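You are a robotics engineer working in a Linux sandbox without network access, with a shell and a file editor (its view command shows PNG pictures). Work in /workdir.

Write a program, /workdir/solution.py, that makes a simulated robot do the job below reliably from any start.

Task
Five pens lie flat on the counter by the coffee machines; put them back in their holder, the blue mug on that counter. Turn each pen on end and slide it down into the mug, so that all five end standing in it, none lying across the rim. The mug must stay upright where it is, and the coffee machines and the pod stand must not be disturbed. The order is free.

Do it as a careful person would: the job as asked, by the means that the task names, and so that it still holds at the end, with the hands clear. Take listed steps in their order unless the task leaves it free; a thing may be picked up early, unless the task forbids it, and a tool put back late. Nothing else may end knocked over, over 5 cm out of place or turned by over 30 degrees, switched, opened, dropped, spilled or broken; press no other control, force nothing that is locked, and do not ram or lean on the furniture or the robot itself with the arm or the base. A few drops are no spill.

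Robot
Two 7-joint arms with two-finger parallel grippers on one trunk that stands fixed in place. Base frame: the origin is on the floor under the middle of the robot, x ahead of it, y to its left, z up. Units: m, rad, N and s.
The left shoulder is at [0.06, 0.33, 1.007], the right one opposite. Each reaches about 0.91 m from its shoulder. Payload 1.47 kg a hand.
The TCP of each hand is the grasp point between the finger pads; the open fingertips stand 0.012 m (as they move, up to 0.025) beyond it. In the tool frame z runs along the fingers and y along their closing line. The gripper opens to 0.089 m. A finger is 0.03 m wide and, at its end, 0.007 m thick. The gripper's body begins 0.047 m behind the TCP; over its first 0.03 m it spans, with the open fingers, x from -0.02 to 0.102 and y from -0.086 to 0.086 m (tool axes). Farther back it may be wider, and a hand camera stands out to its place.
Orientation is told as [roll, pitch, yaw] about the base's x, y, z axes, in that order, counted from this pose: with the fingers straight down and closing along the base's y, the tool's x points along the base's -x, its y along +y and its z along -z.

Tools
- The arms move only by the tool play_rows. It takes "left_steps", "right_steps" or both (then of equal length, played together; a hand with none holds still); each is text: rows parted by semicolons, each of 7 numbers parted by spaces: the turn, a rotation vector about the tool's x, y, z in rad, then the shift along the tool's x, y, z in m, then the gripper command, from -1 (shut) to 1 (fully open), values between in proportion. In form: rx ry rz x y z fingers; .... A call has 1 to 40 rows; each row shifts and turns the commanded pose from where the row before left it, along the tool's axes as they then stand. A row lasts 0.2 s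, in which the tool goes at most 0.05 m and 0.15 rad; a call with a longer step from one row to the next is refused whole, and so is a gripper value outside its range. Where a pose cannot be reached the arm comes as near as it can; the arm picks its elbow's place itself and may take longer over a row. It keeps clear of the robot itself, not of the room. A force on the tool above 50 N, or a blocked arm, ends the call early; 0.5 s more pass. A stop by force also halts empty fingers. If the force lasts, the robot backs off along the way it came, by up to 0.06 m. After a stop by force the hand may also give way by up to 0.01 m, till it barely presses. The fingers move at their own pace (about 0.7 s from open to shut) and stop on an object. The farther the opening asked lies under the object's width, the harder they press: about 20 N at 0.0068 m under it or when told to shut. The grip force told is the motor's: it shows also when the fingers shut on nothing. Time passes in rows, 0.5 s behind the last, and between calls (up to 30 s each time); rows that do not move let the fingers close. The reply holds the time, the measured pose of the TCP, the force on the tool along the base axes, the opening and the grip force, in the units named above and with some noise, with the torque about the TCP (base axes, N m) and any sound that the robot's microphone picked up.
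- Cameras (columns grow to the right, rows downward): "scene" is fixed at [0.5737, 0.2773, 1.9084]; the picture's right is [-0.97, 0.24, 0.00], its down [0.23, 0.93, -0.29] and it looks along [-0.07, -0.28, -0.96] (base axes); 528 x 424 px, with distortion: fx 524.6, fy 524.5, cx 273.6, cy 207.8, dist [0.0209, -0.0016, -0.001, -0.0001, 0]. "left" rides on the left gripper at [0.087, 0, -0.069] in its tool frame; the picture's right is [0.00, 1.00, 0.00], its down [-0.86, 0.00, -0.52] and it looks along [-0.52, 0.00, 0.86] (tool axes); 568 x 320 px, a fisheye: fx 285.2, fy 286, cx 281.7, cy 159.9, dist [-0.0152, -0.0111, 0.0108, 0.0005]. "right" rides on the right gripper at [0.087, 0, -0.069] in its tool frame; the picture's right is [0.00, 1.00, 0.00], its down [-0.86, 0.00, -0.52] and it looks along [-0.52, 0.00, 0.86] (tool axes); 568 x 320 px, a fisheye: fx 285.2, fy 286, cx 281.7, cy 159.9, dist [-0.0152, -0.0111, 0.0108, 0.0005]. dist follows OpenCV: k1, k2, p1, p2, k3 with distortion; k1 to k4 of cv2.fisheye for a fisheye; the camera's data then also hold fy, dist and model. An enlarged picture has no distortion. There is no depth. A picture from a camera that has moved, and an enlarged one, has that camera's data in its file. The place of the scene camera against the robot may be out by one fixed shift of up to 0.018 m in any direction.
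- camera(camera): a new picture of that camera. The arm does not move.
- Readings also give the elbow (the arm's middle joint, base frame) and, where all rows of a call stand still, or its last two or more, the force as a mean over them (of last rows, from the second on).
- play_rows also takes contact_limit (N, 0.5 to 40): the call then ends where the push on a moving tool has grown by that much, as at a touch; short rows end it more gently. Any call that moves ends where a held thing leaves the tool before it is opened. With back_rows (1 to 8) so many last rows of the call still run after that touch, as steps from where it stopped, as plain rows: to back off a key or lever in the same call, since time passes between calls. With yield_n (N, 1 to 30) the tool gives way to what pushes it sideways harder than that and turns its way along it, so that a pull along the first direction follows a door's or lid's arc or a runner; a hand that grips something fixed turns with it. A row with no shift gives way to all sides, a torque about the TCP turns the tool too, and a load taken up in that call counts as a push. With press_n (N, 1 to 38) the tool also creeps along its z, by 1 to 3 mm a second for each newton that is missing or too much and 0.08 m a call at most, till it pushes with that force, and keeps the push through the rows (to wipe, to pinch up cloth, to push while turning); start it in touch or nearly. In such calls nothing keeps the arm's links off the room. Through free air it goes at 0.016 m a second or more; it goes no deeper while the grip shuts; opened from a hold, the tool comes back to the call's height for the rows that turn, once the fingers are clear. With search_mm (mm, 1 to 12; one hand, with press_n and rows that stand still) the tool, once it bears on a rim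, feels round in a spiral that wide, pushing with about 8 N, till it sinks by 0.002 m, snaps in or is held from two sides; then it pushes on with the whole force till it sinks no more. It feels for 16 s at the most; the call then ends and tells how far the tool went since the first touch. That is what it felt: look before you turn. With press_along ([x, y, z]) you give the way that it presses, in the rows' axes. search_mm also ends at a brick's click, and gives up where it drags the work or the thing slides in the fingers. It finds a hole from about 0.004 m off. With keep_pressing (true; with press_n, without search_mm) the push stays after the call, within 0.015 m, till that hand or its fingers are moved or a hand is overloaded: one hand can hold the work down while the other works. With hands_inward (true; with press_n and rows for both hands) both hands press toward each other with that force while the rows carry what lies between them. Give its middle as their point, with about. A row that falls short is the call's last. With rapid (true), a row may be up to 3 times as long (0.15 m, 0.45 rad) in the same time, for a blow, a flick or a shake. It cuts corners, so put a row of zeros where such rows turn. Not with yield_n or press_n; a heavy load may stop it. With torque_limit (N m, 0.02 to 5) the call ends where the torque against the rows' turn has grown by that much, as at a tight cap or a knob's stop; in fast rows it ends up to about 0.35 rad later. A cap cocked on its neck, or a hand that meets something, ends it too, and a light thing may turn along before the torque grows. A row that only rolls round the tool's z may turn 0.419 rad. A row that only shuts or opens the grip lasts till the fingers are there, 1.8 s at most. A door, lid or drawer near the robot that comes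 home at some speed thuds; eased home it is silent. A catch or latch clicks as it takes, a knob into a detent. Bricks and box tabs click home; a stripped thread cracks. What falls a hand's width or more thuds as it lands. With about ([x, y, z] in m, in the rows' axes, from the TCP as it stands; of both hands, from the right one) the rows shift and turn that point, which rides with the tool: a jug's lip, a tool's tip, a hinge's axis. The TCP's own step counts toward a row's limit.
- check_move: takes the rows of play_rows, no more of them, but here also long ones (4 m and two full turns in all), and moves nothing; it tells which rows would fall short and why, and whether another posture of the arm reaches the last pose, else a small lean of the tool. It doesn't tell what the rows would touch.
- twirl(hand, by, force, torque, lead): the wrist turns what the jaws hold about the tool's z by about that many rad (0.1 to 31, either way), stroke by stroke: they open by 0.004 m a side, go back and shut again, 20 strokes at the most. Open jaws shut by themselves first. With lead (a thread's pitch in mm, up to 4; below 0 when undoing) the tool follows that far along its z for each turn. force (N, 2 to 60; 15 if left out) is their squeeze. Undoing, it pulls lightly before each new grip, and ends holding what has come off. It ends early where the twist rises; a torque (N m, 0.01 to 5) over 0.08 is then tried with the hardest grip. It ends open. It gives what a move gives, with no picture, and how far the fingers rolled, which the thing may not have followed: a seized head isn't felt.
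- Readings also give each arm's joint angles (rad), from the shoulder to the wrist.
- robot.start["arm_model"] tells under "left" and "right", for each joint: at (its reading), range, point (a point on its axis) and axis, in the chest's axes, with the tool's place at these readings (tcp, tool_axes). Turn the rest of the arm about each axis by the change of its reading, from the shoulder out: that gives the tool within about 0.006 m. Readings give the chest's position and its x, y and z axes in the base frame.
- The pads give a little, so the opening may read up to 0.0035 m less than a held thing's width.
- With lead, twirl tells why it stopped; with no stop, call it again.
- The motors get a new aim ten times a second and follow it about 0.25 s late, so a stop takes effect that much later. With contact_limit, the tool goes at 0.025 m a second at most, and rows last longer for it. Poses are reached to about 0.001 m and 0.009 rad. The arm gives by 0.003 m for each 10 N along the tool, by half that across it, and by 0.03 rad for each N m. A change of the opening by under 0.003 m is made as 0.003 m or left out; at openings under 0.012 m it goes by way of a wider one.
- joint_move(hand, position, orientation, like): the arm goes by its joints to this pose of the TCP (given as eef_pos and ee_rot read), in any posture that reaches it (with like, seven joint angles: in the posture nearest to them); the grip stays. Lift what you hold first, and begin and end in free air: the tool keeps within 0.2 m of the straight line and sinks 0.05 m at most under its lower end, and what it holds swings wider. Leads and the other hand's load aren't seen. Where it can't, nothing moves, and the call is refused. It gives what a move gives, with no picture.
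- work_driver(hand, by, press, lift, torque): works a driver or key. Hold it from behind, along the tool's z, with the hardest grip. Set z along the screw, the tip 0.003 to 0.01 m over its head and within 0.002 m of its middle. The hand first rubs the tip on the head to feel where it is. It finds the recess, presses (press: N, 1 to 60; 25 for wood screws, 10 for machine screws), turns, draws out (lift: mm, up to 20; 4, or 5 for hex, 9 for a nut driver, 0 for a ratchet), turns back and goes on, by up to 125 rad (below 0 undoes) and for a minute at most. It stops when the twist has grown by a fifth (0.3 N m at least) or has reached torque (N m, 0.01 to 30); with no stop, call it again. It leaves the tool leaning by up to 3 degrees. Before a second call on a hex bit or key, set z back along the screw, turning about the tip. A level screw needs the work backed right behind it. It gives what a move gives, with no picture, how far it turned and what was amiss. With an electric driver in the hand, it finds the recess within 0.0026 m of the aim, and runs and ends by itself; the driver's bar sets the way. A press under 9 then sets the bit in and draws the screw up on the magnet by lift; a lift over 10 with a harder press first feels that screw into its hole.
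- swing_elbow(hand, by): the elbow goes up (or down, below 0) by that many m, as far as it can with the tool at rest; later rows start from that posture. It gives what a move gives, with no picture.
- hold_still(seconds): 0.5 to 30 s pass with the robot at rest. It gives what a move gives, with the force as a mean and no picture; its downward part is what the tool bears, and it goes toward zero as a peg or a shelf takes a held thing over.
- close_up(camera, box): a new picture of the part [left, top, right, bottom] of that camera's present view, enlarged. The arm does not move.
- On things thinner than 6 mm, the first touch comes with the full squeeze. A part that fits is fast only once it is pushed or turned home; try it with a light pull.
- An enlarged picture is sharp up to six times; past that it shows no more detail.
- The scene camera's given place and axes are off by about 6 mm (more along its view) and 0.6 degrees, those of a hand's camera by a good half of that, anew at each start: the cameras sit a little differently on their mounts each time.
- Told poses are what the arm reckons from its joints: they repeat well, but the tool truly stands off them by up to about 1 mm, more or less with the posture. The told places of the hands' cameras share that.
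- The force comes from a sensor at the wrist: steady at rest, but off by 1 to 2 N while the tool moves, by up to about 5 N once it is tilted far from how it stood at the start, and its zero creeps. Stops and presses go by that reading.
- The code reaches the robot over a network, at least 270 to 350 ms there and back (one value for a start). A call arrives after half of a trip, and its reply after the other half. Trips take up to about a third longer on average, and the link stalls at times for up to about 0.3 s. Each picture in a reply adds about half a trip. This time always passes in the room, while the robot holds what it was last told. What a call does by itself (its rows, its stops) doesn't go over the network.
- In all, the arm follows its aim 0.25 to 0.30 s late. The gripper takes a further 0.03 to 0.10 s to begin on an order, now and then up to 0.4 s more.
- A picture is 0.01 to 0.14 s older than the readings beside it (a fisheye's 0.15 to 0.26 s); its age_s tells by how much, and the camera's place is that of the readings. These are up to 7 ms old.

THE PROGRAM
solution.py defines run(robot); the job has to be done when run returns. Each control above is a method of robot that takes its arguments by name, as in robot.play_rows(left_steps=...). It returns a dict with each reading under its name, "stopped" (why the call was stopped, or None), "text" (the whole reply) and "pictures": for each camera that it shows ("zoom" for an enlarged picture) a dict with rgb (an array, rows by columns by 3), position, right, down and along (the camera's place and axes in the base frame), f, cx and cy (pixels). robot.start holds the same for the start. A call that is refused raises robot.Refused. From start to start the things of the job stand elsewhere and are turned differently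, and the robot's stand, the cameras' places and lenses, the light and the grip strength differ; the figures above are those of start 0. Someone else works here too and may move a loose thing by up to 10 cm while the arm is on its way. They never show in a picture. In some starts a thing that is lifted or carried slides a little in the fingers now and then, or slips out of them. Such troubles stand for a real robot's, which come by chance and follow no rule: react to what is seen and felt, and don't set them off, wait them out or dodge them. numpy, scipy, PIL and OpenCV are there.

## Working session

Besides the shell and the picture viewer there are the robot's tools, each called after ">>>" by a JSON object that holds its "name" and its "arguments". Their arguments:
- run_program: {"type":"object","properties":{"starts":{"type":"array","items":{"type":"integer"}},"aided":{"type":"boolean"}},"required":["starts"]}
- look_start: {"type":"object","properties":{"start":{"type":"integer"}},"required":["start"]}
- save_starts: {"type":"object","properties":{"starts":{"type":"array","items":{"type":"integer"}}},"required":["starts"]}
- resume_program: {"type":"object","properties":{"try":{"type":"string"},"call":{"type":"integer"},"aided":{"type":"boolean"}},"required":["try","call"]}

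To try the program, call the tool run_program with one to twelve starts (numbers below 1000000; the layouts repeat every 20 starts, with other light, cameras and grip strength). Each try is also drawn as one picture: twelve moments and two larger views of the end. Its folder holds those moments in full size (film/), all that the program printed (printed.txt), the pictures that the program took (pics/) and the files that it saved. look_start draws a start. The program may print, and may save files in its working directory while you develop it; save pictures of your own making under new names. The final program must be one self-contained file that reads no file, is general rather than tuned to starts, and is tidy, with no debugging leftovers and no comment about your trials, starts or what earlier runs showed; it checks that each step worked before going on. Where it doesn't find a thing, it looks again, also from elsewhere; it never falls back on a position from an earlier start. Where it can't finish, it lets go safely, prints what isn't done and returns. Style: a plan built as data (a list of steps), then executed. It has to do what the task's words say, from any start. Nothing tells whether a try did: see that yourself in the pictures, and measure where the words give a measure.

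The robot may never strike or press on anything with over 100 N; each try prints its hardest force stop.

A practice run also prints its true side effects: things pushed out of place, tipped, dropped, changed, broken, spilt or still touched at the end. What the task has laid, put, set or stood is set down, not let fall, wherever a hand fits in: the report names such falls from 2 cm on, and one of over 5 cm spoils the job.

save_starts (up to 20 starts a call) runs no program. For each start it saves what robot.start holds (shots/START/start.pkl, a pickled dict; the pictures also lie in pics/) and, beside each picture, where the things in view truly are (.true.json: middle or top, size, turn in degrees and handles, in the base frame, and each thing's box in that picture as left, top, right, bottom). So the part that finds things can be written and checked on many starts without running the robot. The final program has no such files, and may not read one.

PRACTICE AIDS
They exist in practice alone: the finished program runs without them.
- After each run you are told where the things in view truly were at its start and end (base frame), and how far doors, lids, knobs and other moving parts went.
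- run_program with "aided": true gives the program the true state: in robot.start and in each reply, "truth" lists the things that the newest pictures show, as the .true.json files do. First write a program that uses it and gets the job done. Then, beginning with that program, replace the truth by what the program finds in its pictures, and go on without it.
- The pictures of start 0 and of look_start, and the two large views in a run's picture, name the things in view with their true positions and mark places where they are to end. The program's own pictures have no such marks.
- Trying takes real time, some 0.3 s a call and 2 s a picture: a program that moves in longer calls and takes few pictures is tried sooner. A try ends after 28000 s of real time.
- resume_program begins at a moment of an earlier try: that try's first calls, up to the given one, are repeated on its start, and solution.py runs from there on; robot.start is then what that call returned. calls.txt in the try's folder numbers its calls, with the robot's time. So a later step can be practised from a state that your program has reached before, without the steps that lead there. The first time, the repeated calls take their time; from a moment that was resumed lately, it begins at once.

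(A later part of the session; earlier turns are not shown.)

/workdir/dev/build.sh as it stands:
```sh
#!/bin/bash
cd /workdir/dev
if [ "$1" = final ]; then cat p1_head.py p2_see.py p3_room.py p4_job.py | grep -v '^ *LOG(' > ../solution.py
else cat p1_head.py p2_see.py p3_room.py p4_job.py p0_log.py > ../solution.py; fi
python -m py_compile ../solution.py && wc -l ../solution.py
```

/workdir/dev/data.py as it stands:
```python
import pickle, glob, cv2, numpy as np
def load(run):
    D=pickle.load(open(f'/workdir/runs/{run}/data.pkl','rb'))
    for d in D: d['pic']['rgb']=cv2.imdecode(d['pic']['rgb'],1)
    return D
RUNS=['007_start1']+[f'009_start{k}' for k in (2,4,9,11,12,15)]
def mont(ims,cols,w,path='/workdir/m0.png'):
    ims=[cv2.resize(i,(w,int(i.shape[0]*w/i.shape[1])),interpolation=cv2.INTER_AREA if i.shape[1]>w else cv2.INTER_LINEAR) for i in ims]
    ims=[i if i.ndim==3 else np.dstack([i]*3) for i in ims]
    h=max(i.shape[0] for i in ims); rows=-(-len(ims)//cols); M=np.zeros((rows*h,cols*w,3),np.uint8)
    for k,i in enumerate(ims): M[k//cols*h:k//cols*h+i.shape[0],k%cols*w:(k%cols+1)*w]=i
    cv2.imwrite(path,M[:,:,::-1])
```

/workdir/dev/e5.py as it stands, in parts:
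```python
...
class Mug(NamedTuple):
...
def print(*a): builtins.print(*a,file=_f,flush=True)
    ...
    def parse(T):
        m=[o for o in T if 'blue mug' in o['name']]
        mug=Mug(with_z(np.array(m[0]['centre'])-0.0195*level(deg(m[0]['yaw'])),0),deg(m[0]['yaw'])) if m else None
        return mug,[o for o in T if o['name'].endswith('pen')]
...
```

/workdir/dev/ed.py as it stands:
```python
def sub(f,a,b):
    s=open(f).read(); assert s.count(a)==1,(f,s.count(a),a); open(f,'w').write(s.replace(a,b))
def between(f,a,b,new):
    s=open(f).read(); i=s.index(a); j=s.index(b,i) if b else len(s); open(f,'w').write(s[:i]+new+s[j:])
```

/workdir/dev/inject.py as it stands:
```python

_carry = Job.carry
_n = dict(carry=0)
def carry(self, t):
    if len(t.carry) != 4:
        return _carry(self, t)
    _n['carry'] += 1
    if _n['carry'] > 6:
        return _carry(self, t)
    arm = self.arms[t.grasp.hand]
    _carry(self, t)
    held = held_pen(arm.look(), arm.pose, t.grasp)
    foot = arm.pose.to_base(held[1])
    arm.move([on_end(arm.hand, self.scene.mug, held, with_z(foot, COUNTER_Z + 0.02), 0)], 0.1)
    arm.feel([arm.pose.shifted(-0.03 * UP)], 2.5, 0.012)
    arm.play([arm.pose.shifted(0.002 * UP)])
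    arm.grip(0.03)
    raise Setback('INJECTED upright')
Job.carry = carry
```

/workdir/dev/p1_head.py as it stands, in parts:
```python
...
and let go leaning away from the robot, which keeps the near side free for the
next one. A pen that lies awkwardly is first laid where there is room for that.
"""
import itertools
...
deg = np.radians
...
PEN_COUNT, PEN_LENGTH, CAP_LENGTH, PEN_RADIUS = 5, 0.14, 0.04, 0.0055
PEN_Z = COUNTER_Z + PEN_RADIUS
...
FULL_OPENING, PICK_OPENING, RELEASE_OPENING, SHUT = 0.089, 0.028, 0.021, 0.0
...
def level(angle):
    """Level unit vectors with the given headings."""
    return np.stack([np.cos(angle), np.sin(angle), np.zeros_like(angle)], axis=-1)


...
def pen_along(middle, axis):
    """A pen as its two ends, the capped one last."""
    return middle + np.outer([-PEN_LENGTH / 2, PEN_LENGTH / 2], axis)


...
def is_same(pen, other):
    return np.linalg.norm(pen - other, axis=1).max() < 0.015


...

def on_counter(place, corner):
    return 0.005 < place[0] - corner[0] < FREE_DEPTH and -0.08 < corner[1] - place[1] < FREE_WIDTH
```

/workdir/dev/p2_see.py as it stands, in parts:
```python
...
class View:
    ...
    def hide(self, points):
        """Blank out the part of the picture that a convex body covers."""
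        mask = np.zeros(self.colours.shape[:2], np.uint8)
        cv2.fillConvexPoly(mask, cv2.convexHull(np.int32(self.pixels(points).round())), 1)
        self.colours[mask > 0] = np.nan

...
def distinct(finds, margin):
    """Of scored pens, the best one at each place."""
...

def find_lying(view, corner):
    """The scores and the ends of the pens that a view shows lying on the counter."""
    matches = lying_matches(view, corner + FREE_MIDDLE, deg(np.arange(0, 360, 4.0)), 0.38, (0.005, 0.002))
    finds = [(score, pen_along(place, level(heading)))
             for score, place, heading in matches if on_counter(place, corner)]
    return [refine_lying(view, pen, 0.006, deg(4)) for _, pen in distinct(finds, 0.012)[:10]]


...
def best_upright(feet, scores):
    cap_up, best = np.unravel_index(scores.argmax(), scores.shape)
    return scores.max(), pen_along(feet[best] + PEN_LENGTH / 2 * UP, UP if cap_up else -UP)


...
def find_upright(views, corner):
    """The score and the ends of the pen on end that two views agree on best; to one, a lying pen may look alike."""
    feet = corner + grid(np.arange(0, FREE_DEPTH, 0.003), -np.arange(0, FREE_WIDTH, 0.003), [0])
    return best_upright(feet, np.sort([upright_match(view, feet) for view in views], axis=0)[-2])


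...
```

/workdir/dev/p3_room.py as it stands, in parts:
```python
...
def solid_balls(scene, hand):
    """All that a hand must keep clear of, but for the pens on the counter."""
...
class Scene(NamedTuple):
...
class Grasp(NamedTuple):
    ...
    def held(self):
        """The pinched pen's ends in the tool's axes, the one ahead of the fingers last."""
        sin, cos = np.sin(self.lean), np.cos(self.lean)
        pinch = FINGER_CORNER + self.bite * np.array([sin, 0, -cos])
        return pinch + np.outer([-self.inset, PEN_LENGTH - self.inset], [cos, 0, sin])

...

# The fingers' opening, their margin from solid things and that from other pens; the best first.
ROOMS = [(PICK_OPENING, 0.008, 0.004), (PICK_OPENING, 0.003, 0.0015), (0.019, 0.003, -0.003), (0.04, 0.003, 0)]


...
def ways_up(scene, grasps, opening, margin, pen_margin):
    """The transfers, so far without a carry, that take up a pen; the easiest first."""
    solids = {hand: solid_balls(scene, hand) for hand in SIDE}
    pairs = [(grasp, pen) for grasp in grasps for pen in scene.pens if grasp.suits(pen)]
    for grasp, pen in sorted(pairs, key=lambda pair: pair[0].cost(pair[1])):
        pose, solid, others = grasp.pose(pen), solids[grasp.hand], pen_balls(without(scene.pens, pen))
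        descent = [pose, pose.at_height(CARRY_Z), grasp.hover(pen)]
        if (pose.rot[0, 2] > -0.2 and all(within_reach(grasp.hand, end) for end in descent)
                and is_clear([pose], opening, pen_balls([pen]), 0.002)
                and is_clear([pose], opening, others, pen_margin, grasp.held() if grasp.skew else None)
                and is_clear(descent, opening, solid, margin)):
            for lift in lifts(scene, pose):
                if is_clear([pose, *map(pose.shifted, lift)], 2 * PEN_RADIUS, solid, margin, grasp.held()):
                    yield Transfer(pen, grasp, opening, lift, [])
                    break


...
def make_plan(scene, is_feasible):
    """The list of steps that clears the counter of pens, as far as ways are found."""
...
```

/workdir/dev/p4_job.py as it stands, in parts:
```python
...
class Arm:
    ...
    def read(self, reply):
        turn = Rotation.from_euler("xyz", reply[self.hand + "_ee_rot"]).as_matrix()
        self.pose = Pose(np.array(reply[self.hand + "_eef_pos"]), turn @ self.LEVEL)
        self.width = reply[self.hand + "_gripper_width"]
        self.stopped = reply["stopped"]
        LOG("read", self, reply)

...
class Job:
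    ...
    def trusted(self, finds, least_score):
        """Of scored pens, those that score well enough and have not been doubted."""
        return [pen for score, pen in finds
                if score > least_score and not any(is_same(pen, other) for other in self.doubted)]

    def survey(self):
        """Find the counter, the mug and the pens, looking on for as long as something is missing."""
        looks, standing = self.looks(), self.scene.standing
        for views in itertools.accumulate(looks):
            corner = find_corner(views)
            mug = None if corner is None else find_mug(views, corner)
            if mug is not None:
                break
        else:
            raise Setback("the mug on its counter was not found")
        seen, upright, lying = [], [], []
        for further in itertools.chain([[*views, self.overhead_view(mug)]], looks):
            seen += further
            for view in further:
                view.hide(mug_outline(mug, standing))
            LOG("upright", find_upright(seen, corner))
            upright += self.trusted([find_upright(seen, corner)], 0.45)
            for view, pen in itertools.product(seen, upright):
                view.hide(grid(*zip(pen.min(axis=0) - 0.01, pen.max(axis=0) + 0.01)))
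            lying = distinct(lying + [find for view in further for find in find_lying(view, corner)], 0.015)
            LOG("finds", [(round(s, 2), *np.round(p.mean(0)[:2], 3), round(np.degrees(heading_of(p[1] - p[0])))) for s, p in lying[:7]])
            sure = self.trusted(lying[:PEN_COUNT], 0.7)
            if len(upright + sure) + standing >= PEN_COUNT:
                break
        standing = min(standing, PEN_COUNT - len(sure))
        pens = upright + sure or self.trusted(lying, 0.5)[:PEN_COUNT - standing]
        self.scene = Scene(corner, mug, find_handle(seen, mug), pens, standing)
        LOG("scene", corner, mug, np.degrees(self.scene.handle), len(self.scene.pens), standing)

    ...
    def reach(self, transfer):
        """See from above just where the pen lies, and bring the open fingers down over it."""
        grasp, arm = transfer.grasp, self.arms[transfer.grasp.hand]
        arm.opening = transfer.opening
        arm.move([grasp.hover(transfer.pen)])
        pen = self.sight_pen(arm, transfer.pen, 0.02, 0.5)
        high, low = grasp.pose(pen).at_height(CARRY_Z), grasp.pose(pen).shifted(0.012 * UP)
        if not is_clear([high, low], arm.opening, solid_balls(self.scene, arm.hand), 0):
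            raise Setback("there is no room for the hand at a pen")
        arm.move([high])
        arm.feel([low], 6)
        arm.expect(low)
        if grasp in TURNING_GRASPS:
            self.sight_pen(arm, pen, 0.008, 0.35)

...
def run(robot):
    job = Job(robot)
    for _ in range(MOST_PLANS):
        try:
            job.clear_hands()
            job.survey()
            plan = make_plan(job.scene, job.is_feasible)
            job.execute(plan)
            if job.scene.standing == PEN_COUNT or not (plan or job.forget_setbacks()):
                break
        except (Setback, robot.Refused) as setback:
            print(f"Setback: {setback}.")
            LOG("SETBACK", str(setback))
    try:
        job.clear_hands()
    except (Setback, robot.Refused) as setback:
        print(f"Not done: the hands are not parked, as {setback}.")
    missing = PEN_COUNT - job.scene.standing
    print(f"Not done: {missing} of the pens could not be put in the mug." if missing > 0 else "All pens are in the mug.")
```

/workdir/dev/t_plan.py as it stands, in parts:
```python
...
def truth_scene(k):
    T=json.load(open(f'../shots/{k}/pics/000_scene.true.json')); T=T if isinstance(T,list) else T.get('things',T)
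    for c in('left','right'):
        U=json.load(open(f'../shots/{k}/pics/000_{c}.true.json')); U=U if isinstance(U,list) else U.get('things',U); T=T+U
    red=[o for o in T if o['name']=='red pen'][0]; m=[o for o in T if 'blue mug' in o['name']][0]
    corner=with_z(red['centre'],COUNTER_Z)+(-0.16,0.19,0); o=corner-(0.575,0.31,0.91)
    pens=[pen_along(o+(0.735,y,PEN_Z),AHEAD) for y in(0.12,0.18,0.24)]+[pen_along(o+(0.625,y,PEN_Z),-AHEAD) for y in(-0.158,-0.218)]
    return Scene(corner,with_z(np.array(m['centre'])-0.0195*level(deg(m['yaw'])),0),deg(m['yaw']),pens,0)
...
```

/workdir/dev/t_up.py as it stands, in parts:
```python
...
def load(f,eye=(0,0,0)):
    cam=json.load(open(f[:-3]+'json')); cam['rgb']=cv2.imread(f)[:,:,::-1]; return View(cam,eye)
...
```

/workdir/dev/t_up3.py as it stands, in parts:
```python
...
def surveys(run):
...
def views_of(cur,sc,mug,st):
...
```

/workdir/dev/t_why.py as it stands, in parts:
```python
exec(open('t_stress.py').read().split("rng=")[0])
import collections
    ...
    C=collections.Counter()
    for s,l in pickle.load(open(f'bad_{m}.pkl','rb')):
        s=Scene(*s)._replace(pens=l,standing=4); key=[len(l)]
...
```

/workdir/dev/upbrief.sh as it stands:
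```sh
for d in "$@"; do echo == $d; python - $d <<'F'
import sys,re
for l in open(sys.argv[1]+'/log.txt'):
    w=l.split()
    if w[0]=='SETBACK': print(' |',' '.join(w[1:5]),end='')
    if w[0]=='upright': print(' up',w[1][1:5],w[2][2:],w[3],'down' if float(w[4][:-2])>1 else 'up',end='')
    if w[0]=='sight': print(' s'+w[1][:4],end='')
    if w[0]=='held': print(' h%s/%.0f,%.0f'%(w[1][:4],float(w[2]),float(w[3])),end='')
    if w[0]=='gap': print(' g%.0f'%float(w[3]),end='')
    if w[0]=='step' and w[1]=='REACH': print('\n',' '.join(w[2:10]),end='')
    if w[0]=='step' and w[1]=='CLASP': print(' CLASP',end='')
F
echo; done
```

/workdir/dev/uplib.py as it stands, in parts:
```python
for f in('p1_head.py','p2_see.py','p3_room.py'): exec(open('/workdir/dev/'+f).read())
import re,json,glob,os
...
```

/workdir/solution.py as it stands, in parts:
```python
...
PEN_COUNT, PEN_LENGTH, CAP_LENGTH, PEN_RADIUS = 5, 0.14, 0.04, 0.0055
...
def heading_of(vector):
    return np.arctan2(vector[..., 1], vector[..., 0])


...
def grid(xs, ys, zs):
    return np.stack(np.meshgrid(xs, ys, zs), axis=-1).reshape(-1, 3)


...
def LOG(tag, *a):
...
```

```bash
cd /workdir/dev; cat > t_relax.py <<'E'
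exec(open('t_stress.py').read().split("rng=")[0])
cases=[(m,Scene(*s)._replace(pens=l,standing=5-len(l))) for m in('move','drop') for s,l in pickle.load(open(f'bad_{m}.pkl','rb'))]
s=truth_scene(6); cases.append(('66',s._replace(pens=[s.pens[0],pen_along(np.array([0.808,0.154,PEN_Z]),level(deg(-39)))],standing=3)))
src=open('p3_room.py').read()
def trial(name,rooms,*subs):
    t=src
    for a,b in subs: assert a in t,a; t=t.replace(a,b)
    exec(t,globals()); ROOMS[:]=rooms or ROOMS; out={}
    for m,s in cases:
        p=make_plan(Scene(*s),feas); ok=bool(p) and not p[-1].subject.pens; out.setdefault(m,[]).append(ok)
    print(name,{m:'%d/%d'%(sum(v),len(v)) for m,v in out.items()},flush=True)
NOHELD=('2 * PEN_RADIUS, solid, margin, grasp.held())','2 * PEN_RADIUS, solid, margin)')
trial('base',None)
trial('noheld',None,NOHELD)
trial('tight',[(PICK_OPENING, 0.003, 0.0015), (0.019, -0.002, -0.003), (0.04, 0, 0)],NOHELD)
E
timeout 570 python t_relax.py
```

```text
base {'move': '1/18', 'drop': '10/29', '66': '0/1'}
noheld {'move': '1/18', 'drop': '11/29', '66': '0/1'}
tight {'move': '5/18', 'drop': '15/29', '66': '1/1'}
```

```bash
cd /workdir/dev; sed -i '/^trial(/d' t_relax.py; cat >> t_relax.py <<'E'
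trial('tight, held',[(PICK_OPENING, 0.003, 0.0015), (0.019, -0.002, -0.003), (0.04, 0, 0)])
trial('tight 1, held',[(0.019, -0.002, -0.003),(0.04, 0.003, 0)])
E
timeout 570 python t_relax.py
```

```text
tight, held {'move': '6/18', 'drop': '14/29', '66': '0/1'}
tight 1, held {'move': '3/18', 'drop': '11/29', '66': '0/1'}
```

```bash
cd /workdir/dev; python - <<'E'
exec(open('ed.py').read())
sub('p3_room.py','''# The fingers' opening, their margin from solid things and that from other pens; the best first.
ROOMS = [(PICK_OPENING, 0.008, 0.004), (PICK_OPENING, 0.003, 0.0015), (0.019, 0.003, -0.003), (0.04, 0.003, 0)]''','''# The fingers' opening, their margin from solid things and that from other pens; the best first.
ROOMS = [(PICK_OPENING, 0.008, 0.004), (PICK_OPENING, 0.003, 0.0015), (0.019, 0.003, -0.003), (0.04, 0.003, 0),
         (0.019, -0.001, -0.003)]''')
sub('p4_job.py','solid_balls(self.scene, arm.hand), 0):','solid_balls(self.scene, arm.hand), -0.002):')
E
sed -i "s/_n\['carry'\] > 6/_n['carry'] not in (1, 2, 4)/" inject.py; ./build.sh; cat inject.py >> ../solution.py
```

```text
1081 ../solution.py
```

>>> {"name": "run_program", "arguments": {"starts": [70,71,77], "aided": true}}

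```text
start 70: the program ran to its end; ended at 546 s after 232 calls; force stops 0; side effects: none; picture: runs/017_start70/film.png
truly, at the start (base frame, m): blue pen middle [0.685, 0.24, 0.915], turned 90.0 degrees; blue mug middle [0.6, -0.002, 0.958], turned -21.0 degrees; black pen middle [0.685, 0.18, 0.915], turned 90.0 degrees; red pen middle [0.685, 0.12, 0.915], turned 90.0 degrees; blue pen middle [0.575, -0.158, 0.915], turned -90.0 degrees; black pen middle [0.575, -0.218, 0.915], turned -90.0 degrees
truly, at the end (base frame, m): blue pen middle [0.588, -0.006, 0.977], turned -111.0 degrees; blue mug middle [0.6, -0.002, 0.958], turned -21.0 degrees; black pen middle [0.6, -0.001, 0.981], turned -105.0 degrees; red pen middle [0.59, -0.018, 0.983], turned -135.0 degrees; blue pen middle [0.597, 0.018, 0.98], turned 110.0 degrees; black pen middle [0.608, 0.009, 0.984], turned 116.0 degrees; morning roast coffee pod middle [0.848, -0.127, 1.208], turned -148.0 degrees; morning roast coffee pod middle [0.848, -0.127, 1.147], turned -149.0 degrees; dishwasher cancel key middle [0.474, 0.064, 0.826], slid to -0.0 (shut 0.0, open 0.002); glass carafe middle [0.838, 0.249, 1.008], turned 155.0 degrees; decaf coffee pod middle [0.889, -0.193, 1.208], turned 32.0 degrees
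truly, parts that move: dishwasher cancel key slides from 0 (shut) to 2 (open) mm: -0 at the start, -0 to -0 on the way, -0 at the end; carafe brewer lid turns from 0 (shut) to 75 (open) degrees: -0 at the start, -0 to -0 on the way, -0 at the end; carafe brewer sixteen oz key slides from 0 (shut) to 2 (open) mm: -0 at the start, -0 to -0 on the way, -0 at the end; carafe brewer twelve oz key slides from 0 (shut) to 2 (open) mm: -0 at the start, -0 to -0 on the way, -0 at the end; carafe brewer twenty-two oz key slides from 0 (shut) to 2 (open) mm: -0 at the start, -0 to -0 on the way, -0 at the end; pod brewer six oz key slides from 0 (shut) to 2 (open) mm: -0 at the start, -0 to -0 on the way, -0 at the end; pod brewer lid turns from 0 (shut) to 75 (open) degrees: -0 at the start, -0 to -0 on the way, -0 at the end; pod brewer eight oz key slides from 0 (shut) to 2 (open) mm: -0 at the start, -0 to -0 on the way, -0 at the end
Setback: the left arm did not get there (stopped in row 6 (left hand): the held thing left the tool; the commanded pose is now the measured one).
Setback: INJECTED upright.
Setback: INJECTED upright.
Setback: the left arm did not get there (stopped in row 8 (left hand): the held thing left the tool; the commanded pose is now the measured one).
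Setback: the left arm did not get there (stopped in row 11 (left hand): the held thing left the tool; the commanded pose is now the measured one).
All pens are in the mug.

start 71: the program ran to its end; ended at 549 s after 222 calls; force stops 0; side effects: none; picture: runs/017_start71/film.png
truly, at the start (base frame, m): blue pen middle [0.685, 0.24, 0.915], turned 90.0 degrees; blue mug middle [0.634, 0.0, 0.958], turned -90.0 degrees; black pen middle [0.685, 0.18, 0.915], turned 90.0 degrees; red pen middle [0.685, 0.12, 0.915], turned 90.0 degrees; blue pen middle [0.575, -0.158, 0.915], turned -90.0 degrees; black pen middle [0.575, -0.218, 0.915], turned -90.0 degrees
truly, at the end (base frame, m): blue pen middle [0.642, 0.008, 0.977], turned -108.0 degrees; blue mug middle [0.634, 0.0, 0.958], turned -90.0 degrees; black pen middle [0.654, 0.024, 0.979], turned -88.0 degrees; red pen middle [0.642, 0.033, 0.983], turned -97.0 degrees; blue pen middle [0.634, 0.011, 0.985], turned 169.0 degrees; black pen middle [0.64, 0.021, 0.978], turned 102.0 degrees; morning roast coffee pod middle [0.848, -0.126, 1.208], turned -148.0 degrees; morning roast coffee pod middle [0.848, -0.126, 1.147], turned -149.0 degrees; dishwasher cancel key middle [0.474, 0.064, 0.826], slid to -0.0 (shut 0.0, open 0.002); glass carafe middle [0.838, 0.249, 1.008], turned 155.0 degrees; decaf coffee pod middle [0.889, -0.192, 1.208], turned 32.0 degrees
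truly, parts that move: dishwasher cancel key slides from 0 (shut) to 2 (open) mm: -0 at the start, -0 to -0 on the way, -0 at the end; carafe brewer lid turns from 0 (shut) to 75 (open) degrees: -0 at the start, -0 to -0 on the way, -0 at the end; carafe brewer sixteen oz key slides from 0 (shut) to 2 (open) mm: -0 at the start, -0 to -0 on the way, -0 at the end; carafe brewer twelve oz key slides from 0 (shut) to 2 (open) mm: -0 at the start, -0 to -0 on the way, -0 at the end; carafe brewer twenty-two oz key slides from 0 (shut) to 2 (open) mm: -0 at the start, -0 to -0 on the way, -0 at the end; pod brewer six oz key slides from 0 (shut) to 2 (open) mm: -0 at the start, -0 to -0 on the way, -0 at the end; pod brewer lid turns from 0 (shut) to 75 (open) degrees: -0 at the start, -0 to -0 on the way, -0 at the end; pod brewer eight oz key slides from 0 (shut) to 2 (open) mm: -0 at the start, -0 to -0 on the way, -0 at the end
Setback: INJECTED upright.
Setback: INJECTED upright.
Setback: a pen is not where it seemed to be.
Setback: INJECTED upright.
Setback: a pen is not where it seemed to be.
All pens are in the mug.

start 77: the program ran to its end; ended at 550 s after 221 calls; force stops 0; side effects: none; picture: runs/017_start77/film.png
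truly, at the start (base frame, m): blue pen middle [0.685, 0.24, 0.915], turned 90.0 degrees; blue mug middle [0.596, 0.01, 0.958], turned 169.0 degrees; black pen middle [0.685, 0.18, 0.915], turned 90.0 degrees; red pen middle [0.685, 0.12, 0.915], turned 90.0 degrees; blue pen middle [0.575, -0.158, 0.915], turned -90.0 degrees; black pen middle [0.575, -0.218, 0.915], turned -90.0 degrees
truly, at the end (base frame, m): blue pen middle [0.632, -0.002, 0.98], turned -105.0 degrees; blue mug middle [0.596, 0.01, 0.958], turned 169.0 degrees; black pen middle [0.626, -0.014, 0.984], turned -120.0 degrees; red pen middle [0.625, 0.016, 0.977], turned -107.0 degrees; blue pen middle [0.609, 0.022, 0.978], turned 133.0 degrees; black pen middle [0.624, 0.005, 0.981], turned 20.0 degrees; morning roast coffee pod middle [0.848, -0.127, 1.208], turned -148.0 degrees; morning roast coffee pod middle [0.848, -0.127, 1.147], turned -149.0 degrees; dishwasher cancel key middle [0.474, 0.064, 0.826], slid to -0.0 (shut 0.0, open 0.002); glass carafe middle [0.838, 0.249, 1.008], turned 155.0 degrees; decaf coffee pod middle [0.889, -0.193, 1.208], turned 32.0 degrees
truly, parts that move: dishwasher cancel key slides from 0 (shut) to 2 (open) mm: -0 at the start, -0 to -0 on the way, -0 at the end; carafe brewer lid turns from 0 (shut) to 75 (open) degrees: -0 at the start, -0 to -0 on the way, -0 at the end; carafe brewer sixteen oz key slides from 0 (shut) to 2 (open) mm: -0 at the start, -0 to -0 on the way, -0 at the end; carafe brewer twelve oz key slides from 0 (shut) to 2 (open) mm: -0 at the start, -0 to -0 on the way, -0 at the end; carafe brewer twenty-two oz key slides from 0 (shut) to 2 (open) mm: -0 at the start, -0 to -0 on the way, -0 at the end; pod brewer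 six oz key slides from 0 (shut) to 2 (open) mm: -0 at the start, -0 to -0 on the way, -0 at the end; pod brewer lid turns from 0 (shut) to 75 (open) degrees: -0 at the start, -0 to -0 on the way, -0 at the end; pod brewer eight oz key slides from 0 (shut) to 2 (open) mm: -0 at the start, -0 to -0 on the way, -0 at the end
Setback: INJECTED upright.
Setback: INJECTED upright.
Setback: INJECTED upright.
All pens are in the mug.
```

```bash
cd /workdir/runs; bash ../dev/upbrief.sh 017_start70 017_start71 017_start77 | sed 's/0.018 //; s/, 0.9155//; s/INJECTED upright/INJ/' | awk '{s=$0; n=gsub(/ up 0\.[0-3][0-9] [-0-9.]*, [-0-9.]*, (up|down)/,"",s); print substr(s,1,200)}' | head -50
```

```text
== 017_start70

 left 1 45 0 [0.685, 0.2385] s0.95 s0.76 | the left arm did
 right -1 45 0 [0.5719, -0.2199] s0.96 s0.90 h1.03/-6,0 | INJ up 0.54 0.668, -0.15, up
 right -1 45 0 [0.668, -0.15, 0.98] s0.80 CLASP h0.93/4,3 g1
 left 1 45 0 [0.685, 0.178] s0.97 s0.83 h0.91/-3,3 g3
 left 1 40 0 [0.684, 0.2395] s0.93 s0.75 h0.85/-10,1 | INJ up 0.78 0.677, 0.15, down
 left 1 45 0 [0.677, 0.15, 0.98] s0.92 CLASP h0.88/1,0 g1 up 0.40 0.77, 0.297, up
 right -1 45 0 [0.572, -0.1585] s0.92 s0.96 h1.00/-5,0 g1
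 left 1 45 -30 [0.684, 0.118] s0.95 s0.88 | the left arm did
 left 1 45 0 [0.6633, 0.0967] s0.95 s0.83 | the left arm did
 left 1 45 0 [0.6397, 0.1138] s0.95 s0.86 h0.91/-2,2 g1 up 0.41 0.775, 0.297, up
== 017_start71

 left 1 45 0 [0.688, 0.242] s0.93 s0.76 h0.90/-2,2 | INJ up 0.85 0.672, 0.171, down
 left 1 45 0 [0.672, 0.171, 0.98] s0.84 CLASP h0.86/1,0 g1
 right -1 45 0 [0.577, -0.2235] s0.94 s0.90 h1.00/-1,0 | INJ
 left 1 45 0 [0.687, 0.183] s0.97 s0.81 h0.90/-1,0 g1 up 0.45 0.669, -0.132, up
 right 1 45 0 [0.7092, -0.104] s0 | a pen is not up 0.45 0.669, -0.132, up
 right -1 45 0 [0.669, -0.132, 0.98] s0.81 CLASP h0.94/1,0 g1
 right -1 45 0 [0.577, -0.163] s0.94 s0.97 h1.00/-1,0 | INJ
 right 1 45 0 [0.7059, -0.071] s0.91 s0 | a pen is not
 left 1 45 -15 [0.687, 0.1205] s0.97 s0.92 h0.90/-2,5 g1
 right 1 45 0 [0.6436, -0.1246] s0.92 s0.94 h0.92/-4,0 g1
== 017_start77

 left 1 45 0 [0.684, 0.2405] s0.90 s0.82 h0.88/-2,0 | INJ up 0.74 0.665, 0.159, down
 left 1 45 0 [0.665, 0.159, 0.98] s0.85 CLASP h0.88/-1,0 g1
 right -1 45 0 [0.573, -0.216] s0.94 s0.92 h0.92/-1,3 | INJ up 0.40 0.533, 0.021, down
 left 1 45 0 [0.69, 0.1825] s0.96 s0.76 h0.90/-6,0 g-1 up 0.41 0.533, 0.021, down
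 right -1 45 0 [0.575, -0.144] s0.86 s0.87 h0.98/-3,0 | INJ
 left 1 45 -15 [0.688, 0.1205] s0.94 s0.91 h0.91/-4,3 g0
 right 1 45 15 [0.7353, -0.107] s0.88 s0.89 h0.94/-2,-5 g38 g3
 right 1 0.130 15 30 [0.6442, -0.0723] s0.91
 right 1 45 0 [0.636, -0.178] s0.96 s0.91 h0.86/-3,3 g3
```

```bash
cd /workdir/dev; cat > t_conf.py <<'E'
exec(open('t_up3.py').read().split("def one(")[0])
def one(a):
    run,cur,sc,corner,mug,st,T=a; vs=views_of(cur[:2],sc,mug,st)
    finds=[f for v in vs for f in find_lying(v,corner)]
    out=[]
    for s,pen in distinct(finds,0.015):
        if s>0.7:
            same=sorted([t for t,o in finds if is_same(pen,o)],reverse=True)+[0]
            out.append((round(float(same[1]),2),round(float(s),2),run[9:],sc[-13:-10],np.round((pen.mean(0)-corner)[:2],2).tolist(),np.round((mug-corner)[:2],2).tolist()))
    return out
if __name__=='__main__':
    runs=[os.path.basename(r) for r in sorted(glob.glob('/workdir/runs/01[17]_*')) if os.path.exists(r+'/log.txt')]
    A=[a for r in runs for a in surveys(r)]
    with Pool(2) as p: R=sorted((x for o in p.map(one,A) for x in o))
    print(len(A),len(R),np.percentile([r[0] for r in R],[5,10,25,50]))
    for r in R[:22]: print(r)
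E
time timeout 570 python t_conf.py
```

```text
92 237 [0.646 0.8   0.87  0.91 ]
(0.0, 0.72, '70', '070', [0.18, -0.43], [0.06, -0.3])
(0.0, 0.78, '71', '133', [0.18, -0.42], [0.11, -0.29])
(0.0, 0.79, '71', '103', [0.18, -0.42], [0.11, -0.29])
(0.0, 0.79, '71', '142', [0.18, -0.41], [0.11, -0.29])
(0.0, 0.8, '71', '045', [0.17, -0.07], [0.11, -0.29])
(0.0, 0.89, '77', '044', [0.16, -0.19], [0.09, -0.3])
(0.4, 0.9, '70', '151', [0.16, -0.19], [0.06, -0.3])
(0.51, 0.85, '77', '101', [0.05, -0.46], [0.09, -0.3])
(0.57, 0.85, '77', '131', [0.05, -0.46], [0.09, -0.3])
(0.57, 0.89, '77', '155', [0.12, -0.38], [0.09, -0.3])
(0.57, 0.9, '77', '184', [0.12, -0.38], [0.09, -0.3])
(0.59, 0.9, '77', '215', [0.12, -0.38], [0.09, -0.3])
(0.66, 0.9, '77', '075', [0.05, -0.47], [0.09, -0.3])
(0.67, 0.9, '77', '011', [0.05, -0.47], [0.09, -0.3])
(0.68, 0.89, '77', '044', [0.05, -0.47], [0.09, -0.3])
(0.69, 0.93, '77', '233', [0.11, -0.49], [0.09, -0.3])
(0.7, 0.92, '77', '044', [0.05, -0.53], [0.09, -0.3])
(0.7, 0.92, '77', '075', [0.05, -0.53], [0.09, -0.3])
(0.71, 0.92, '77', '011', [0.05, -0.53], [0.09, -0.3])
(0.72, 0.72, '27', '011', [0.16, -0.06], [0.08, -0.31])
(0.79, 0.9, '39', '123', [0.05, -0.47], [0.07, -0.27])
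(0.8, 0.92, '70', '011', [0.05, -0.46], [0.06, -0.3])
real	6m39.921s
user	11m48.298s
sys	0m56.819s
```

```bash
cd /workdir/dev; python - <<'E'
exec(open('ed.py').read())
sub('p2_see.py','''def find_lying(''','''def confirmed(finds):
    """Of scored pens, those that were found more than once."""
    return [(score, pen) for score, pen in finds if sum(is_same(pen, other) for _, other in finds) > 1]


def find_lying(''')
between('p4_job.py','''            upright += self.trusted(''','''        self.scene = Scene(corner, mug, find''','''            upright += self.trusted([find_upright(seen, corner)], 0.5)
            for view, pen in itertools.product(seen, upright):
                view.hide(grid(*zip(pen.min(axis=0) - 0.01, pen.max(axis=0) + 0.01)))
            finds += [find for view in further for find in find_lying(view, corner)]
            LOG("finds", [(round(s, 2), *np.round(p.mean(0)[:2], 3), round(np.degrees(heading_of(p[1] - p[0])))) for s, p in distinct(finds, 0.015)[:7]])
            lying = self.trusted(confirmed(finds), 0.7)[:PEN_COUNT]
            if len(upright + lying) + standing >= PEN_COUNT:
                break
        standing = min(standing, PEN_COUNT - len(lying))
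        pens = upright + lying or self.trusted(finds, 0.5)[:PEN_COUNT - standing]
''')
sub('p4_job.py','seen, upright, lying = [], [], []','seen, upright, finds = [], [], []')
sub('p4_job.py','''        return [pen for score, pen in finds
''','''        return [pen for score, pen in distinct(finds, 0.015)
''')
sub('p4_job.py','"""Of scored pens, those that score well enough and have not been doubted."""','"""Of scored pens, the best at each place, if it scores well enough and has not been doubted."""')
E
sed -n '/def trusted/,/def is_feasible/p' p4_job.py; ./build.sh; cat inject.py >> ../solution.py
```

```text
    def trusted(self, finds, least_score):
        """Of scored pens, the best at each place, if it scores well enough and has not been doubted."""
        return [pen for score, pen in distinct(finds, 0.015)
                if score > least_score and not any(is_same(pen, other) for other in self.doubted)]

    def survey(self):
        """Find the counter, the mug and the pens, looking on for as long as something is missing."""
        looks, standing = self.looks(), self.scene.standing
        for views in itertools.accumulate(looks):
            corner = find_corner(views)
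            mug = None if corner is None else find_mug(views, corner)
            if mug is not None:
                break
        else:
            raise Setback("the mug on its counter was not found")
        seen, upright, finds = [], [], []
        for further in itertools.chain([[*views, self.overhead_view(mug)]], looks):
            seen += further
            for view in further:
                view.hide(mug_outline(mug, standing))
            LOG("upright", find_upright(seen, corner))
            upright += self.trusted([find_upright(seen, corner)], 0.5)
            for view, pen in itertools.product(seen, upright):
                view.hide(grid(*zip(pen.min(axis=0) - 0.01, pen.max(axis=0) + 0.01)))
            finds += [find for view in further for find in find_lying(view, corner)]
            LOG("finds", [(round(s, 2), *np.round(p.mean(0)[:2], 3), round(np.degrees(heading_of(p[1] - p[0])))) for s, p in distinct(finds, 0.015)[:7]])
            lying = self.trusted(confirmed(finds), 0.7)[:PEN_COUNT]
            if len(upright + lying) + standing >= PEN_COUNT:
                break
        standing = min(standing, PEN_COUNT - len(lying))
        pens = upright + lying or self.trusted(finds, 0.5)[:PEN_COUNT - standing]
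        self.scene = Scene(corner, mug, find_handle(seen, mug), pens, standing)
        LOG("scene", corner, mug, np.degrees(self.scene.handle), len(self.scene.pens), standing)

    def is_feasible(self, scene, transfer, last):
1086 ../solution.py
```

>>> {"name": "run_program", "arguments": {"starts": [71,73]}}

```text
start 71: the program ran to its end; ended at 524 s after 204 calls; force stops 0; side effects: none; picture: runs/018_start71/film.png
truly, at the start (base frame, m): blue pen middle [0.685, 0.24, 0.915], turned 90.0 degrees; blue mug middle [0.634, 0.0, 0.958], turned -90.0 degrees; black pen middle [0.685, 0.18, 0.915], turned 90.0 degrees; red pen middle [0.685, 0.12, 0.915], turned 90.0 degrees; blue pen middle [0.575, -0.158, 0.915], turned -90.0 degrees; black pen middle [0.575, -0.218, 0.915], turned -90.0 degrees
truly, at the end (base frame, m): blue pen middle [0.657, 0.022, 0.984], turned -107.0 degrees; blue mug middle [0.634, 0.0, 0.958], turned -90.0 degrees; black pen middle [0.641, 0.01, 0.976], turned -82.0 degrees; red pen middle [0.644, -0.002, 0.983], turned -97.0 degrees; blue pen middle [0.648, 0.031, 0.98], turned -42.0 degrees; black pen middle [0.655, 0.012, 0.982], turned 103.0 degrees; morning roast coffee pod middle [0.848, -0.126, 1.208], turned -148.0 degrees; morning roast coffee pod middle [0.848, -0.126, 1.147], turned -149.0 degrees; dishwasher cancel key middle [0.474, 0.064, 0.826], slid to -0.0 (shut 0.0, open 0.002); glass carafe middle [0.838, 0.249, 1.008], turned 155.0 degrees; decaf coffee pod middle [0.889, -0.192, 1.208], turned 32.0 degrees
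truly, parts that move: dishwasher cancel key slides from 0 (shut) to 2 (open) mm: -0 at the start, -0 to -0 on the way, -0 at the end; carafe brewer lid turns from 0 (shut) to 75 (open) degrees: -0 at the start, -0 to -0 on the way, -0 at the end; carafe brewer sixteen oz key slides from 0 (shut) to 2 (open) mm: -0 at the start, -0 to -0 on the way, -0 at the end; carafe brewer twelve oz key slides from 0 (shut) to 2 (open) mm: -0 at the start, -0 to -0 on the way, -0 at the end; carafe brewer twenty-two oz key slides from 0 (shut) to 2 (open) mm: -0 at the start, -0 to -0 on the way, -0 at the end; pod brewer six oz key slides from 0 (shut) to 2 (open) mm: -0 at the start, -0 to -0 on the way, -0 at the end; pod brewer lid turns from 0 (shut) to 75 (open) degrees: -0 at the start, -0 to -0 on the way, -0 at the end; pod brewer eight oz key slides from 0 (shut) to 2 (open) mm: -0 at the start, -0 to -0 on the way, -0 at the end
Setback: INJECTED upright.
Setback: INJECTED upright.
Setback: INJECTED upright.
All pens are in the mug.

start 73: the program ran to its end; ended at 570 s after 234 calls; force stops 0; side effects: none; picture: runs/018_start73/film.png
truly, at the start (base frame, m): blue pen middle [0.685, 0.24, 0.915], turned 90.0 degrees; blue mug middle [0.631, 0.019, 0.958], turned -58.0 degrees; black pen middle [0.685, 0.18, 0.915], turned 90.0 degrees; red pen middle [0.685, 0.12, 0.915], turned 90.0 degrees; blue pen middle [0.575, -0.158, 0.915], turned -90.0 degrees; black pen middle [0.575, -0.218, 0.915], turned -90.0 degrees; dishwasher start key middle [0.474, -0.006, 0.826], slid to -0.0 (shut 0.0, open 0.002)
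truly, at the end (base frame, m): blue pen middle [0.63, 0.055, 0.98], turned -138.0 degrees; blue mug middle [0.631, 0.019, 0.958], turned -58.0 degrees; black pen middle [0.637, 0.023, 0.979], turned -97.0 degrees; red pen middle [0.623, 0.038, 0.98], turned -81.0 degrees; blue pen middle [0.628, 0.029, 0.979], turned -81.0 degrees; black pen middle [0.63, 0.044, 0.977], turned 121.0 degrees; morning roast coffee pod middle [0.848, -0.127, 1.208], turned -148.0 degrees; morning roast coffee pod middle [0.848, -0.127, 1.147], turned -149.0 degrees; dishwasher cancel key middle [0.474, 0.064, 0.826], slid to -0.0 (shut 0.0, open 0.002); glass carafe middle [0.838, 0.249, 1.008], turned 155.0 degrees; decaf coffee pod middle [0.889, -0.193, 1.208], turned 32.0 degrees
truly, parts that move: dishwasher start key slides from 0 (shut) to 2 (open) mm: -0 at the start, -0 to -0 on the way, -0 at the end; dishwasher cancel key slides from 0 (shut) to 2 (open) mm: -0 at the start, -0 to -0 on the way, -0 at the end; carafe brewer lid turns from 0 (shut) to 75 (open) degrees: -0 at the start, -0 to -0 on the way, -0 at the end; carafe brewer sixteen oz key slides from 0 (shut) to 2 (open) mm: -0 at the start, -0 to -0 on the way, -0 at the end; carafe brewer twelve oz key slides from 0 (shut) to 2 (open) mm: -0 at the start, -0 to -0 on the way, -0 at the end; carafe brewer twenty-two oz key slides from 0 (shut) to 2 (open) mm: -0 at the start, -0 to -0 on the way, -0 at the end; pod brewer six oz key slides from 0 (shut) to 2 (open) mm: -0 at the start, -0 to -0 on the way, -0 at the end; pod brewer lid turns from 0 (shut) to 75 (open) degrees: -0 at the start, -0 to -0 on the way, -0 at the end
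Setback: the left arm did not get there (stopped in row 6 (left hand): the held thing left the tool; the commanded pose is now the measured one).
Setback: INJECTED upright.
Setback: INJECTED upright.
Setback: the left arm did not get there (stopped in row 5 (left hand): the held thing left the tool; the commanded pose is now the measured one).
All pens are in the mug.
```

```bash
cd /workdir/runs; bash ../dev/upbrief.sh 018_start71 018_start73 | sed 's/0.018 //; s/, 0.9155//; s/INJECTED upright/INJ/' | awk '{s=$0; n=gsub(/ up 0\.[0-3][0-9] [-0-9.]*, [-0-9.]*, (up|down)/," .",s); print substr(s,1,200)}' | head -50
```

```text
== 018_start71
 .
 left 1 45 0 [0.688, 0.242] s0.93 s0.71 h0.89/-2,0 | INJ up 0.81 0.672, 0.171, down
 left 1 45 0 [0.672, 0.171, 0.98] s0.85 CLASP h0.85/1,0 g2 .
 right -1 45 0 [0.577, -0.217] s0.96 s0.91 h1.01/-2,-5 | INJ up 0.48 0.669, -0.132, up up 0.48 0.669, -0.132, up up 0.90 0.672, -0.132, up
 right -1 45 0 [0.672, -0.132, 0.98] s0.81 CLASP h0.94/1,3 g1 .
 left 1 45 0 [0.687, 0.182] s0.98 s0.83 h0.90/-1,0 g2 .
 right -1 45 0 [0.577, -0.163] s0.93 s0.97 h1.03/-3,-2 | INJ .
 right 1 45 0 [0.7287, -0.086] s0.91 s0.83 h0.91/-5,0 g0 .
 left 1 45 -15 [0.687, 0.1194] s0.95 s0.84 h0.91/-1,3 g2 .
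== 018_start73
 up 0.46 0.542, -0.228, down
 left 1 45 0 [0.679, 0.241] s0.93 s0.74 | the left arm did up 0.42 0.542, -0.228, down
 right -1 45 0 [0.574, -0.2185] s0.97 s0.92 h1.01/-3,0 | INJ up 0.82 0.665, -0.117, up
 right -1 45 0 [0.665, -0.117, 0.98] s0.81 CLASP h0.98/-1,0 g1 .
 left 1 45 0 [0.682, 0.1806] s0.97 s0.81 h0.90/-9,3 g6 .
 right -1 45 0 [0.574, -0.159] s0.92 s0.96 h0.99/0,-3 | INJ up 0.41 0.531, -0.174, down
 right -1 45 0 [0.5972, -0.1461] s0.92 s0.93 h0.95/-9,5 g1 .
 left 1 40 0 [0.6741, 0.2395] s0.92 s0.78 | the left arm did .
 left 1 50 0 [0.6713, 0.2361] s0.93 s0.76 h0.94/0,0 g7 .
 left 1 0.010 55 -15 [0.68, 0.1215] s0.95 .
 left 1 45 0 [0.634, 0.216] s0.95 s0.95 h0.93/-4,2 g42 g4 .
```

```bash
cd /workdir/dev; python - <<'E'
exec(open('ed.py').read())
sub('p1_head.py','''next one. A pen that lies awkwardly is first laid where there is room for that.
''','''next one. A pen that lies awkwardly is first laid where there is room for that,
and one that slips out is taken up again from wherever it comes to rest.
''')
sub('p4_job.py','''            for view, pen in itertools.product(seen, upright):
                view.hide(grid(*zip(pen.min(axis=0) - 0.01, pen.max(axis=0) + 0.01)))
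''','''            for view, pen in itertools.product(seen, upright):
                view.hide(pen_outline(pen))
''')
sub('p1_head.py','''def on_counter(''','''def pen_outline(pen):
    """Points that bound a pen."""
    return grid(*zip(pen.min(axis=0) - 0.01, pen.max(axis=0) + 0.01))


def on_counter(''')
E
./build.sh final; awk 'length > 120 {print FILENAME": "FNR": "length}' ../solution.py; grep -c LOG ../solution.py; python - <<'E'
import re,ast,collections
src=open('/workdir/solution.py').read()
t=ast.parse(src)
names=collections.Counter(re.findall(r'[A-Za-z_]\w*',src))
for n in ast.walk(t):
    if isinstance(n,(ast.FunctionDef,ast.ClassDef)) and names[n.name]<2: print('def',n.name)
    if isinstance(n,ast.Name) and isinstance(n.ctx,ast.Store) and names[n.id]<2: print('var',n.id)
E
sed -n '/^def upright_match/,/^def held_pen/p' ../solution.py; sed -n '/^class Transfer/,/^def free_places/p' ../solution.py
```

```text
1046 ../solution.py
../solution.py: 1046: 121
0
def run
def upright_match(view, feet):
    """The scores of a pen on end at each of these places, cap down and cap up."""
    heights = np.arange(0.002, PEN_LENGTH, 0.004)
    facing = heading_of(view.eye - feet)[:, None]
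    skin = feet[:, None] + 0.8 * PEN_RADIUS * level(facing) + np.outer(heights, UP)
    inner, *sides = (np.mean([np.log(view.read(skin + lane * level(facing + np.pi / 2)) + 0.1) for lane in lanes], 0)
                     for lanes in ((-0.003, 0, 0.003), [0.008], [-0.008]))
    barrel, cap = stripe_signs(inner, sides)
    foot, top = heights < CAP_LENGTH, heights > PEN_LENGTH - CAP_LENGTH     # a barrel's foot is too shaded to count
    return np.array([pen_score(mean_seen(barrel[:, ~foot & ~on_cap], 1, 0.6), mean_seen(cap[:, on_cap], 1, 0.6))
                     for on_cap in (foot, top)])


def best_upright(feet, scores):
    cap_up, best = np.unravel_index(scores.argmax(), scores.shape)
    return scores.max(), pen_along(feet[best] + PEN_LENGTH / 2 * UP, UP if cap_up else -UP)


def refine_upright(view, pen, reach):
    """The score and the ends of the pen on end that fits best near a given one."""
    feet = grid(around(pen[0][0], reach, 0.001), around(pen[0][1], reach, 0.001), [COUNTER_Z])
    return best_upright(feet, upright_match(view, feet))


def find_upright(views, corner):
    """The score and the ends of the pen on end that two views agree on best; to one, a lying pen may look alike."""
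    feet = corner + grid(np.arange(0, FREE_DEPTH, 0.003), -np.arange(0, FREE_WIDTH, 0.003), [0])
    return best_upright(feet, np.sort([upright_match(view, feet) for view in views], axis=0)[-2])


def held_pen(view, pose, grasp):
class Transfer(NamedTuple):
    """How one pen is taken up and carried."""
    pen: np.ndarray
    grasp: Grasp
    opening: float          # of the fingers on the way down
    lift: list              # shifts of the hand from where it pinched, up to the carrying height
    carry: list             # poses from there on


class Step(NamedTuple):
    action: str             # a method of Job
    subject: object


UPRIGHT_GRASPS = [UprightGrasp(hand, sense, END_INSET, deg(45), skew, 2 * PEN_RADIUS)
                  for hand, sense, skew in itertools.product(SIDE, (1, -1), deg([0, 15, -15, 30, -30]))]
TURNING_GRASPS = [Grasp(*choice) for choice in itertools.product(
    SIDE, (1, -1), [END_INSET], deg([45, 40, 50]), deg([0, 15, -15, 30, -30]))]
SHIFTING_GRASPS = [Grasp(*choice) for choice in itertools.product(
    SIDE, (1, -1), (0.01, 0.03, 0.05, 0.07, 0.095, 0.12, 0.13),
    deg([45, 55, 30, 15]), deg([0, 15, -15, 30, -30, 45, -45]))]

# Grasps, and the actions that go with them.
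INTO_MUG = [(UPRIGHT_GRASPS, ["reach", "clasp", "carry", "aim", "stand", "withdraw"]),
            (TURNING_GRASPS, ["reach", "pinch", "carry", "aim", "stand", "withdraw"])]
TO_BETTER_PLACE = SHIFTING_GRASPS, ["reach", "pinch", "carry", "lay", "withdraw"]

# The fingers' opening, their margin from solid things and that from other pens; the best first.
ROOMS = [(PICK_OPENING, 0.008, 0.004), (PICK_OPENING, 0.003, 0.0015), (0.019, 0.003, -0.003), (0.04, 0.003, 0),
         (0.019, -0.001, -0.003)]


def on_end(hand, goal, held, foot, tilt, skew=0):
    """The rolled hand, with its pen's foot at a place and the top tilted away from the hand.

    The hand heads toward a goal in such a way as leaves the wrist room for half a roll.
    """
    axis = held[1] - held[0]
    heading = heading_of(goal - shoulder(hand)) + SIDE[hand] * deg(15) + skew
    rot = leaning_hand(heading, np.pi / 2 - tilt - np.arctan2(axis[2], axis[0])) * (-1, -1, 1)
    return Pose(foot - rot @ held[1], rot)


def without(pens, pen):
    return [other for other in pens if other is not pen]


def lifts(scene, pose):
    """Ways up from a pinch: in from the counter's edge first, or out from under something."""
    inward = max(scene.corner[0] + 0.05 - pose.pos[0], 0) * AHEAD
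    outward = [(0.004, slide) for slide in 0.06 * level(deg(np.arange(0, 360, 45)))]
    for rise, slide in [(0.025, inward), (0.025, np.zeros(3)), *outward]:
        yield [rise * UP, rise * UP + slide, (CARRY_Z - pose.pos[2]) * UP + slide]


def ways_up(scene, grasps, opening, margin, pen_margin):
    """The transfers, so far without a carry, that take up a pen; the easiest first."""
    solids = {hand: solid_balls(scene, hand) for hand in SIDE}
    pairs = [(grasp, pen) for grasp in grasps for pen in scene.pens if grasp.suits(pen)]
    for grasp, pen in sorted(pairs, key=lambda pair: pair[0].cost(pair[1])):
        pose, solid, others = grasp.pose(pen), solids[grasp.hand], pen_balls(without(scene.pens, pen))
        descent = [pose, pose.at_height(CARRY_Z), grasp.hover(pen)]
        if (pose.rot[0, 2] > -0.2 and all(within_reach(grasp.hand, end) for end in descent)
                and is_clear([pose], opening, pen_balls([pen]), 0.002)
                and is_clear([pose], opening, others, pen_margin, grasp.held() if grasp.skew else None)
                and is_clear(descent, opening, solid, margin)):
            for lift in lifts(scene, pose):
                if is_clear([pose, *map(pose.shifted, lift)], 2 * PEN_RADIUS, solid, margin, grasp.held()):
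                    yield Transfer(pen, grasp, opening, lift, [])
                    break


def free_places(scene, transfer):
```

```bash
cd /workdir/dev; python - <<'E'
exec(open('ed.py').read())
sub('p4_job.py','''    missing = PEN_COUNT - job.scene.standing
    print(f"Not done: {missing} of the pens could not be put in the mug." if missing > 0 else "All pens are in the mug.")''','''    if job.scene.standing < PEN_COUNT:
        print(f"Not done: only {job.scene.standing} of the {PEN_COUNT} pens were stood in the mug.")
    else:
        print("All pens stand in the mug.")''')
sub('p2_see.py','''def best_upright(feet, scores):
''','''def best_upright(feet, scores):
    """The best of such scores, and the ends of its pen."""
''')
E
./build.sh final; awk 'length > 120 {print FILENAME": "FNR": "length}' ../solution.py; cp ../solution.py sol_019.py
```

```text
1049 ../solution.py
```

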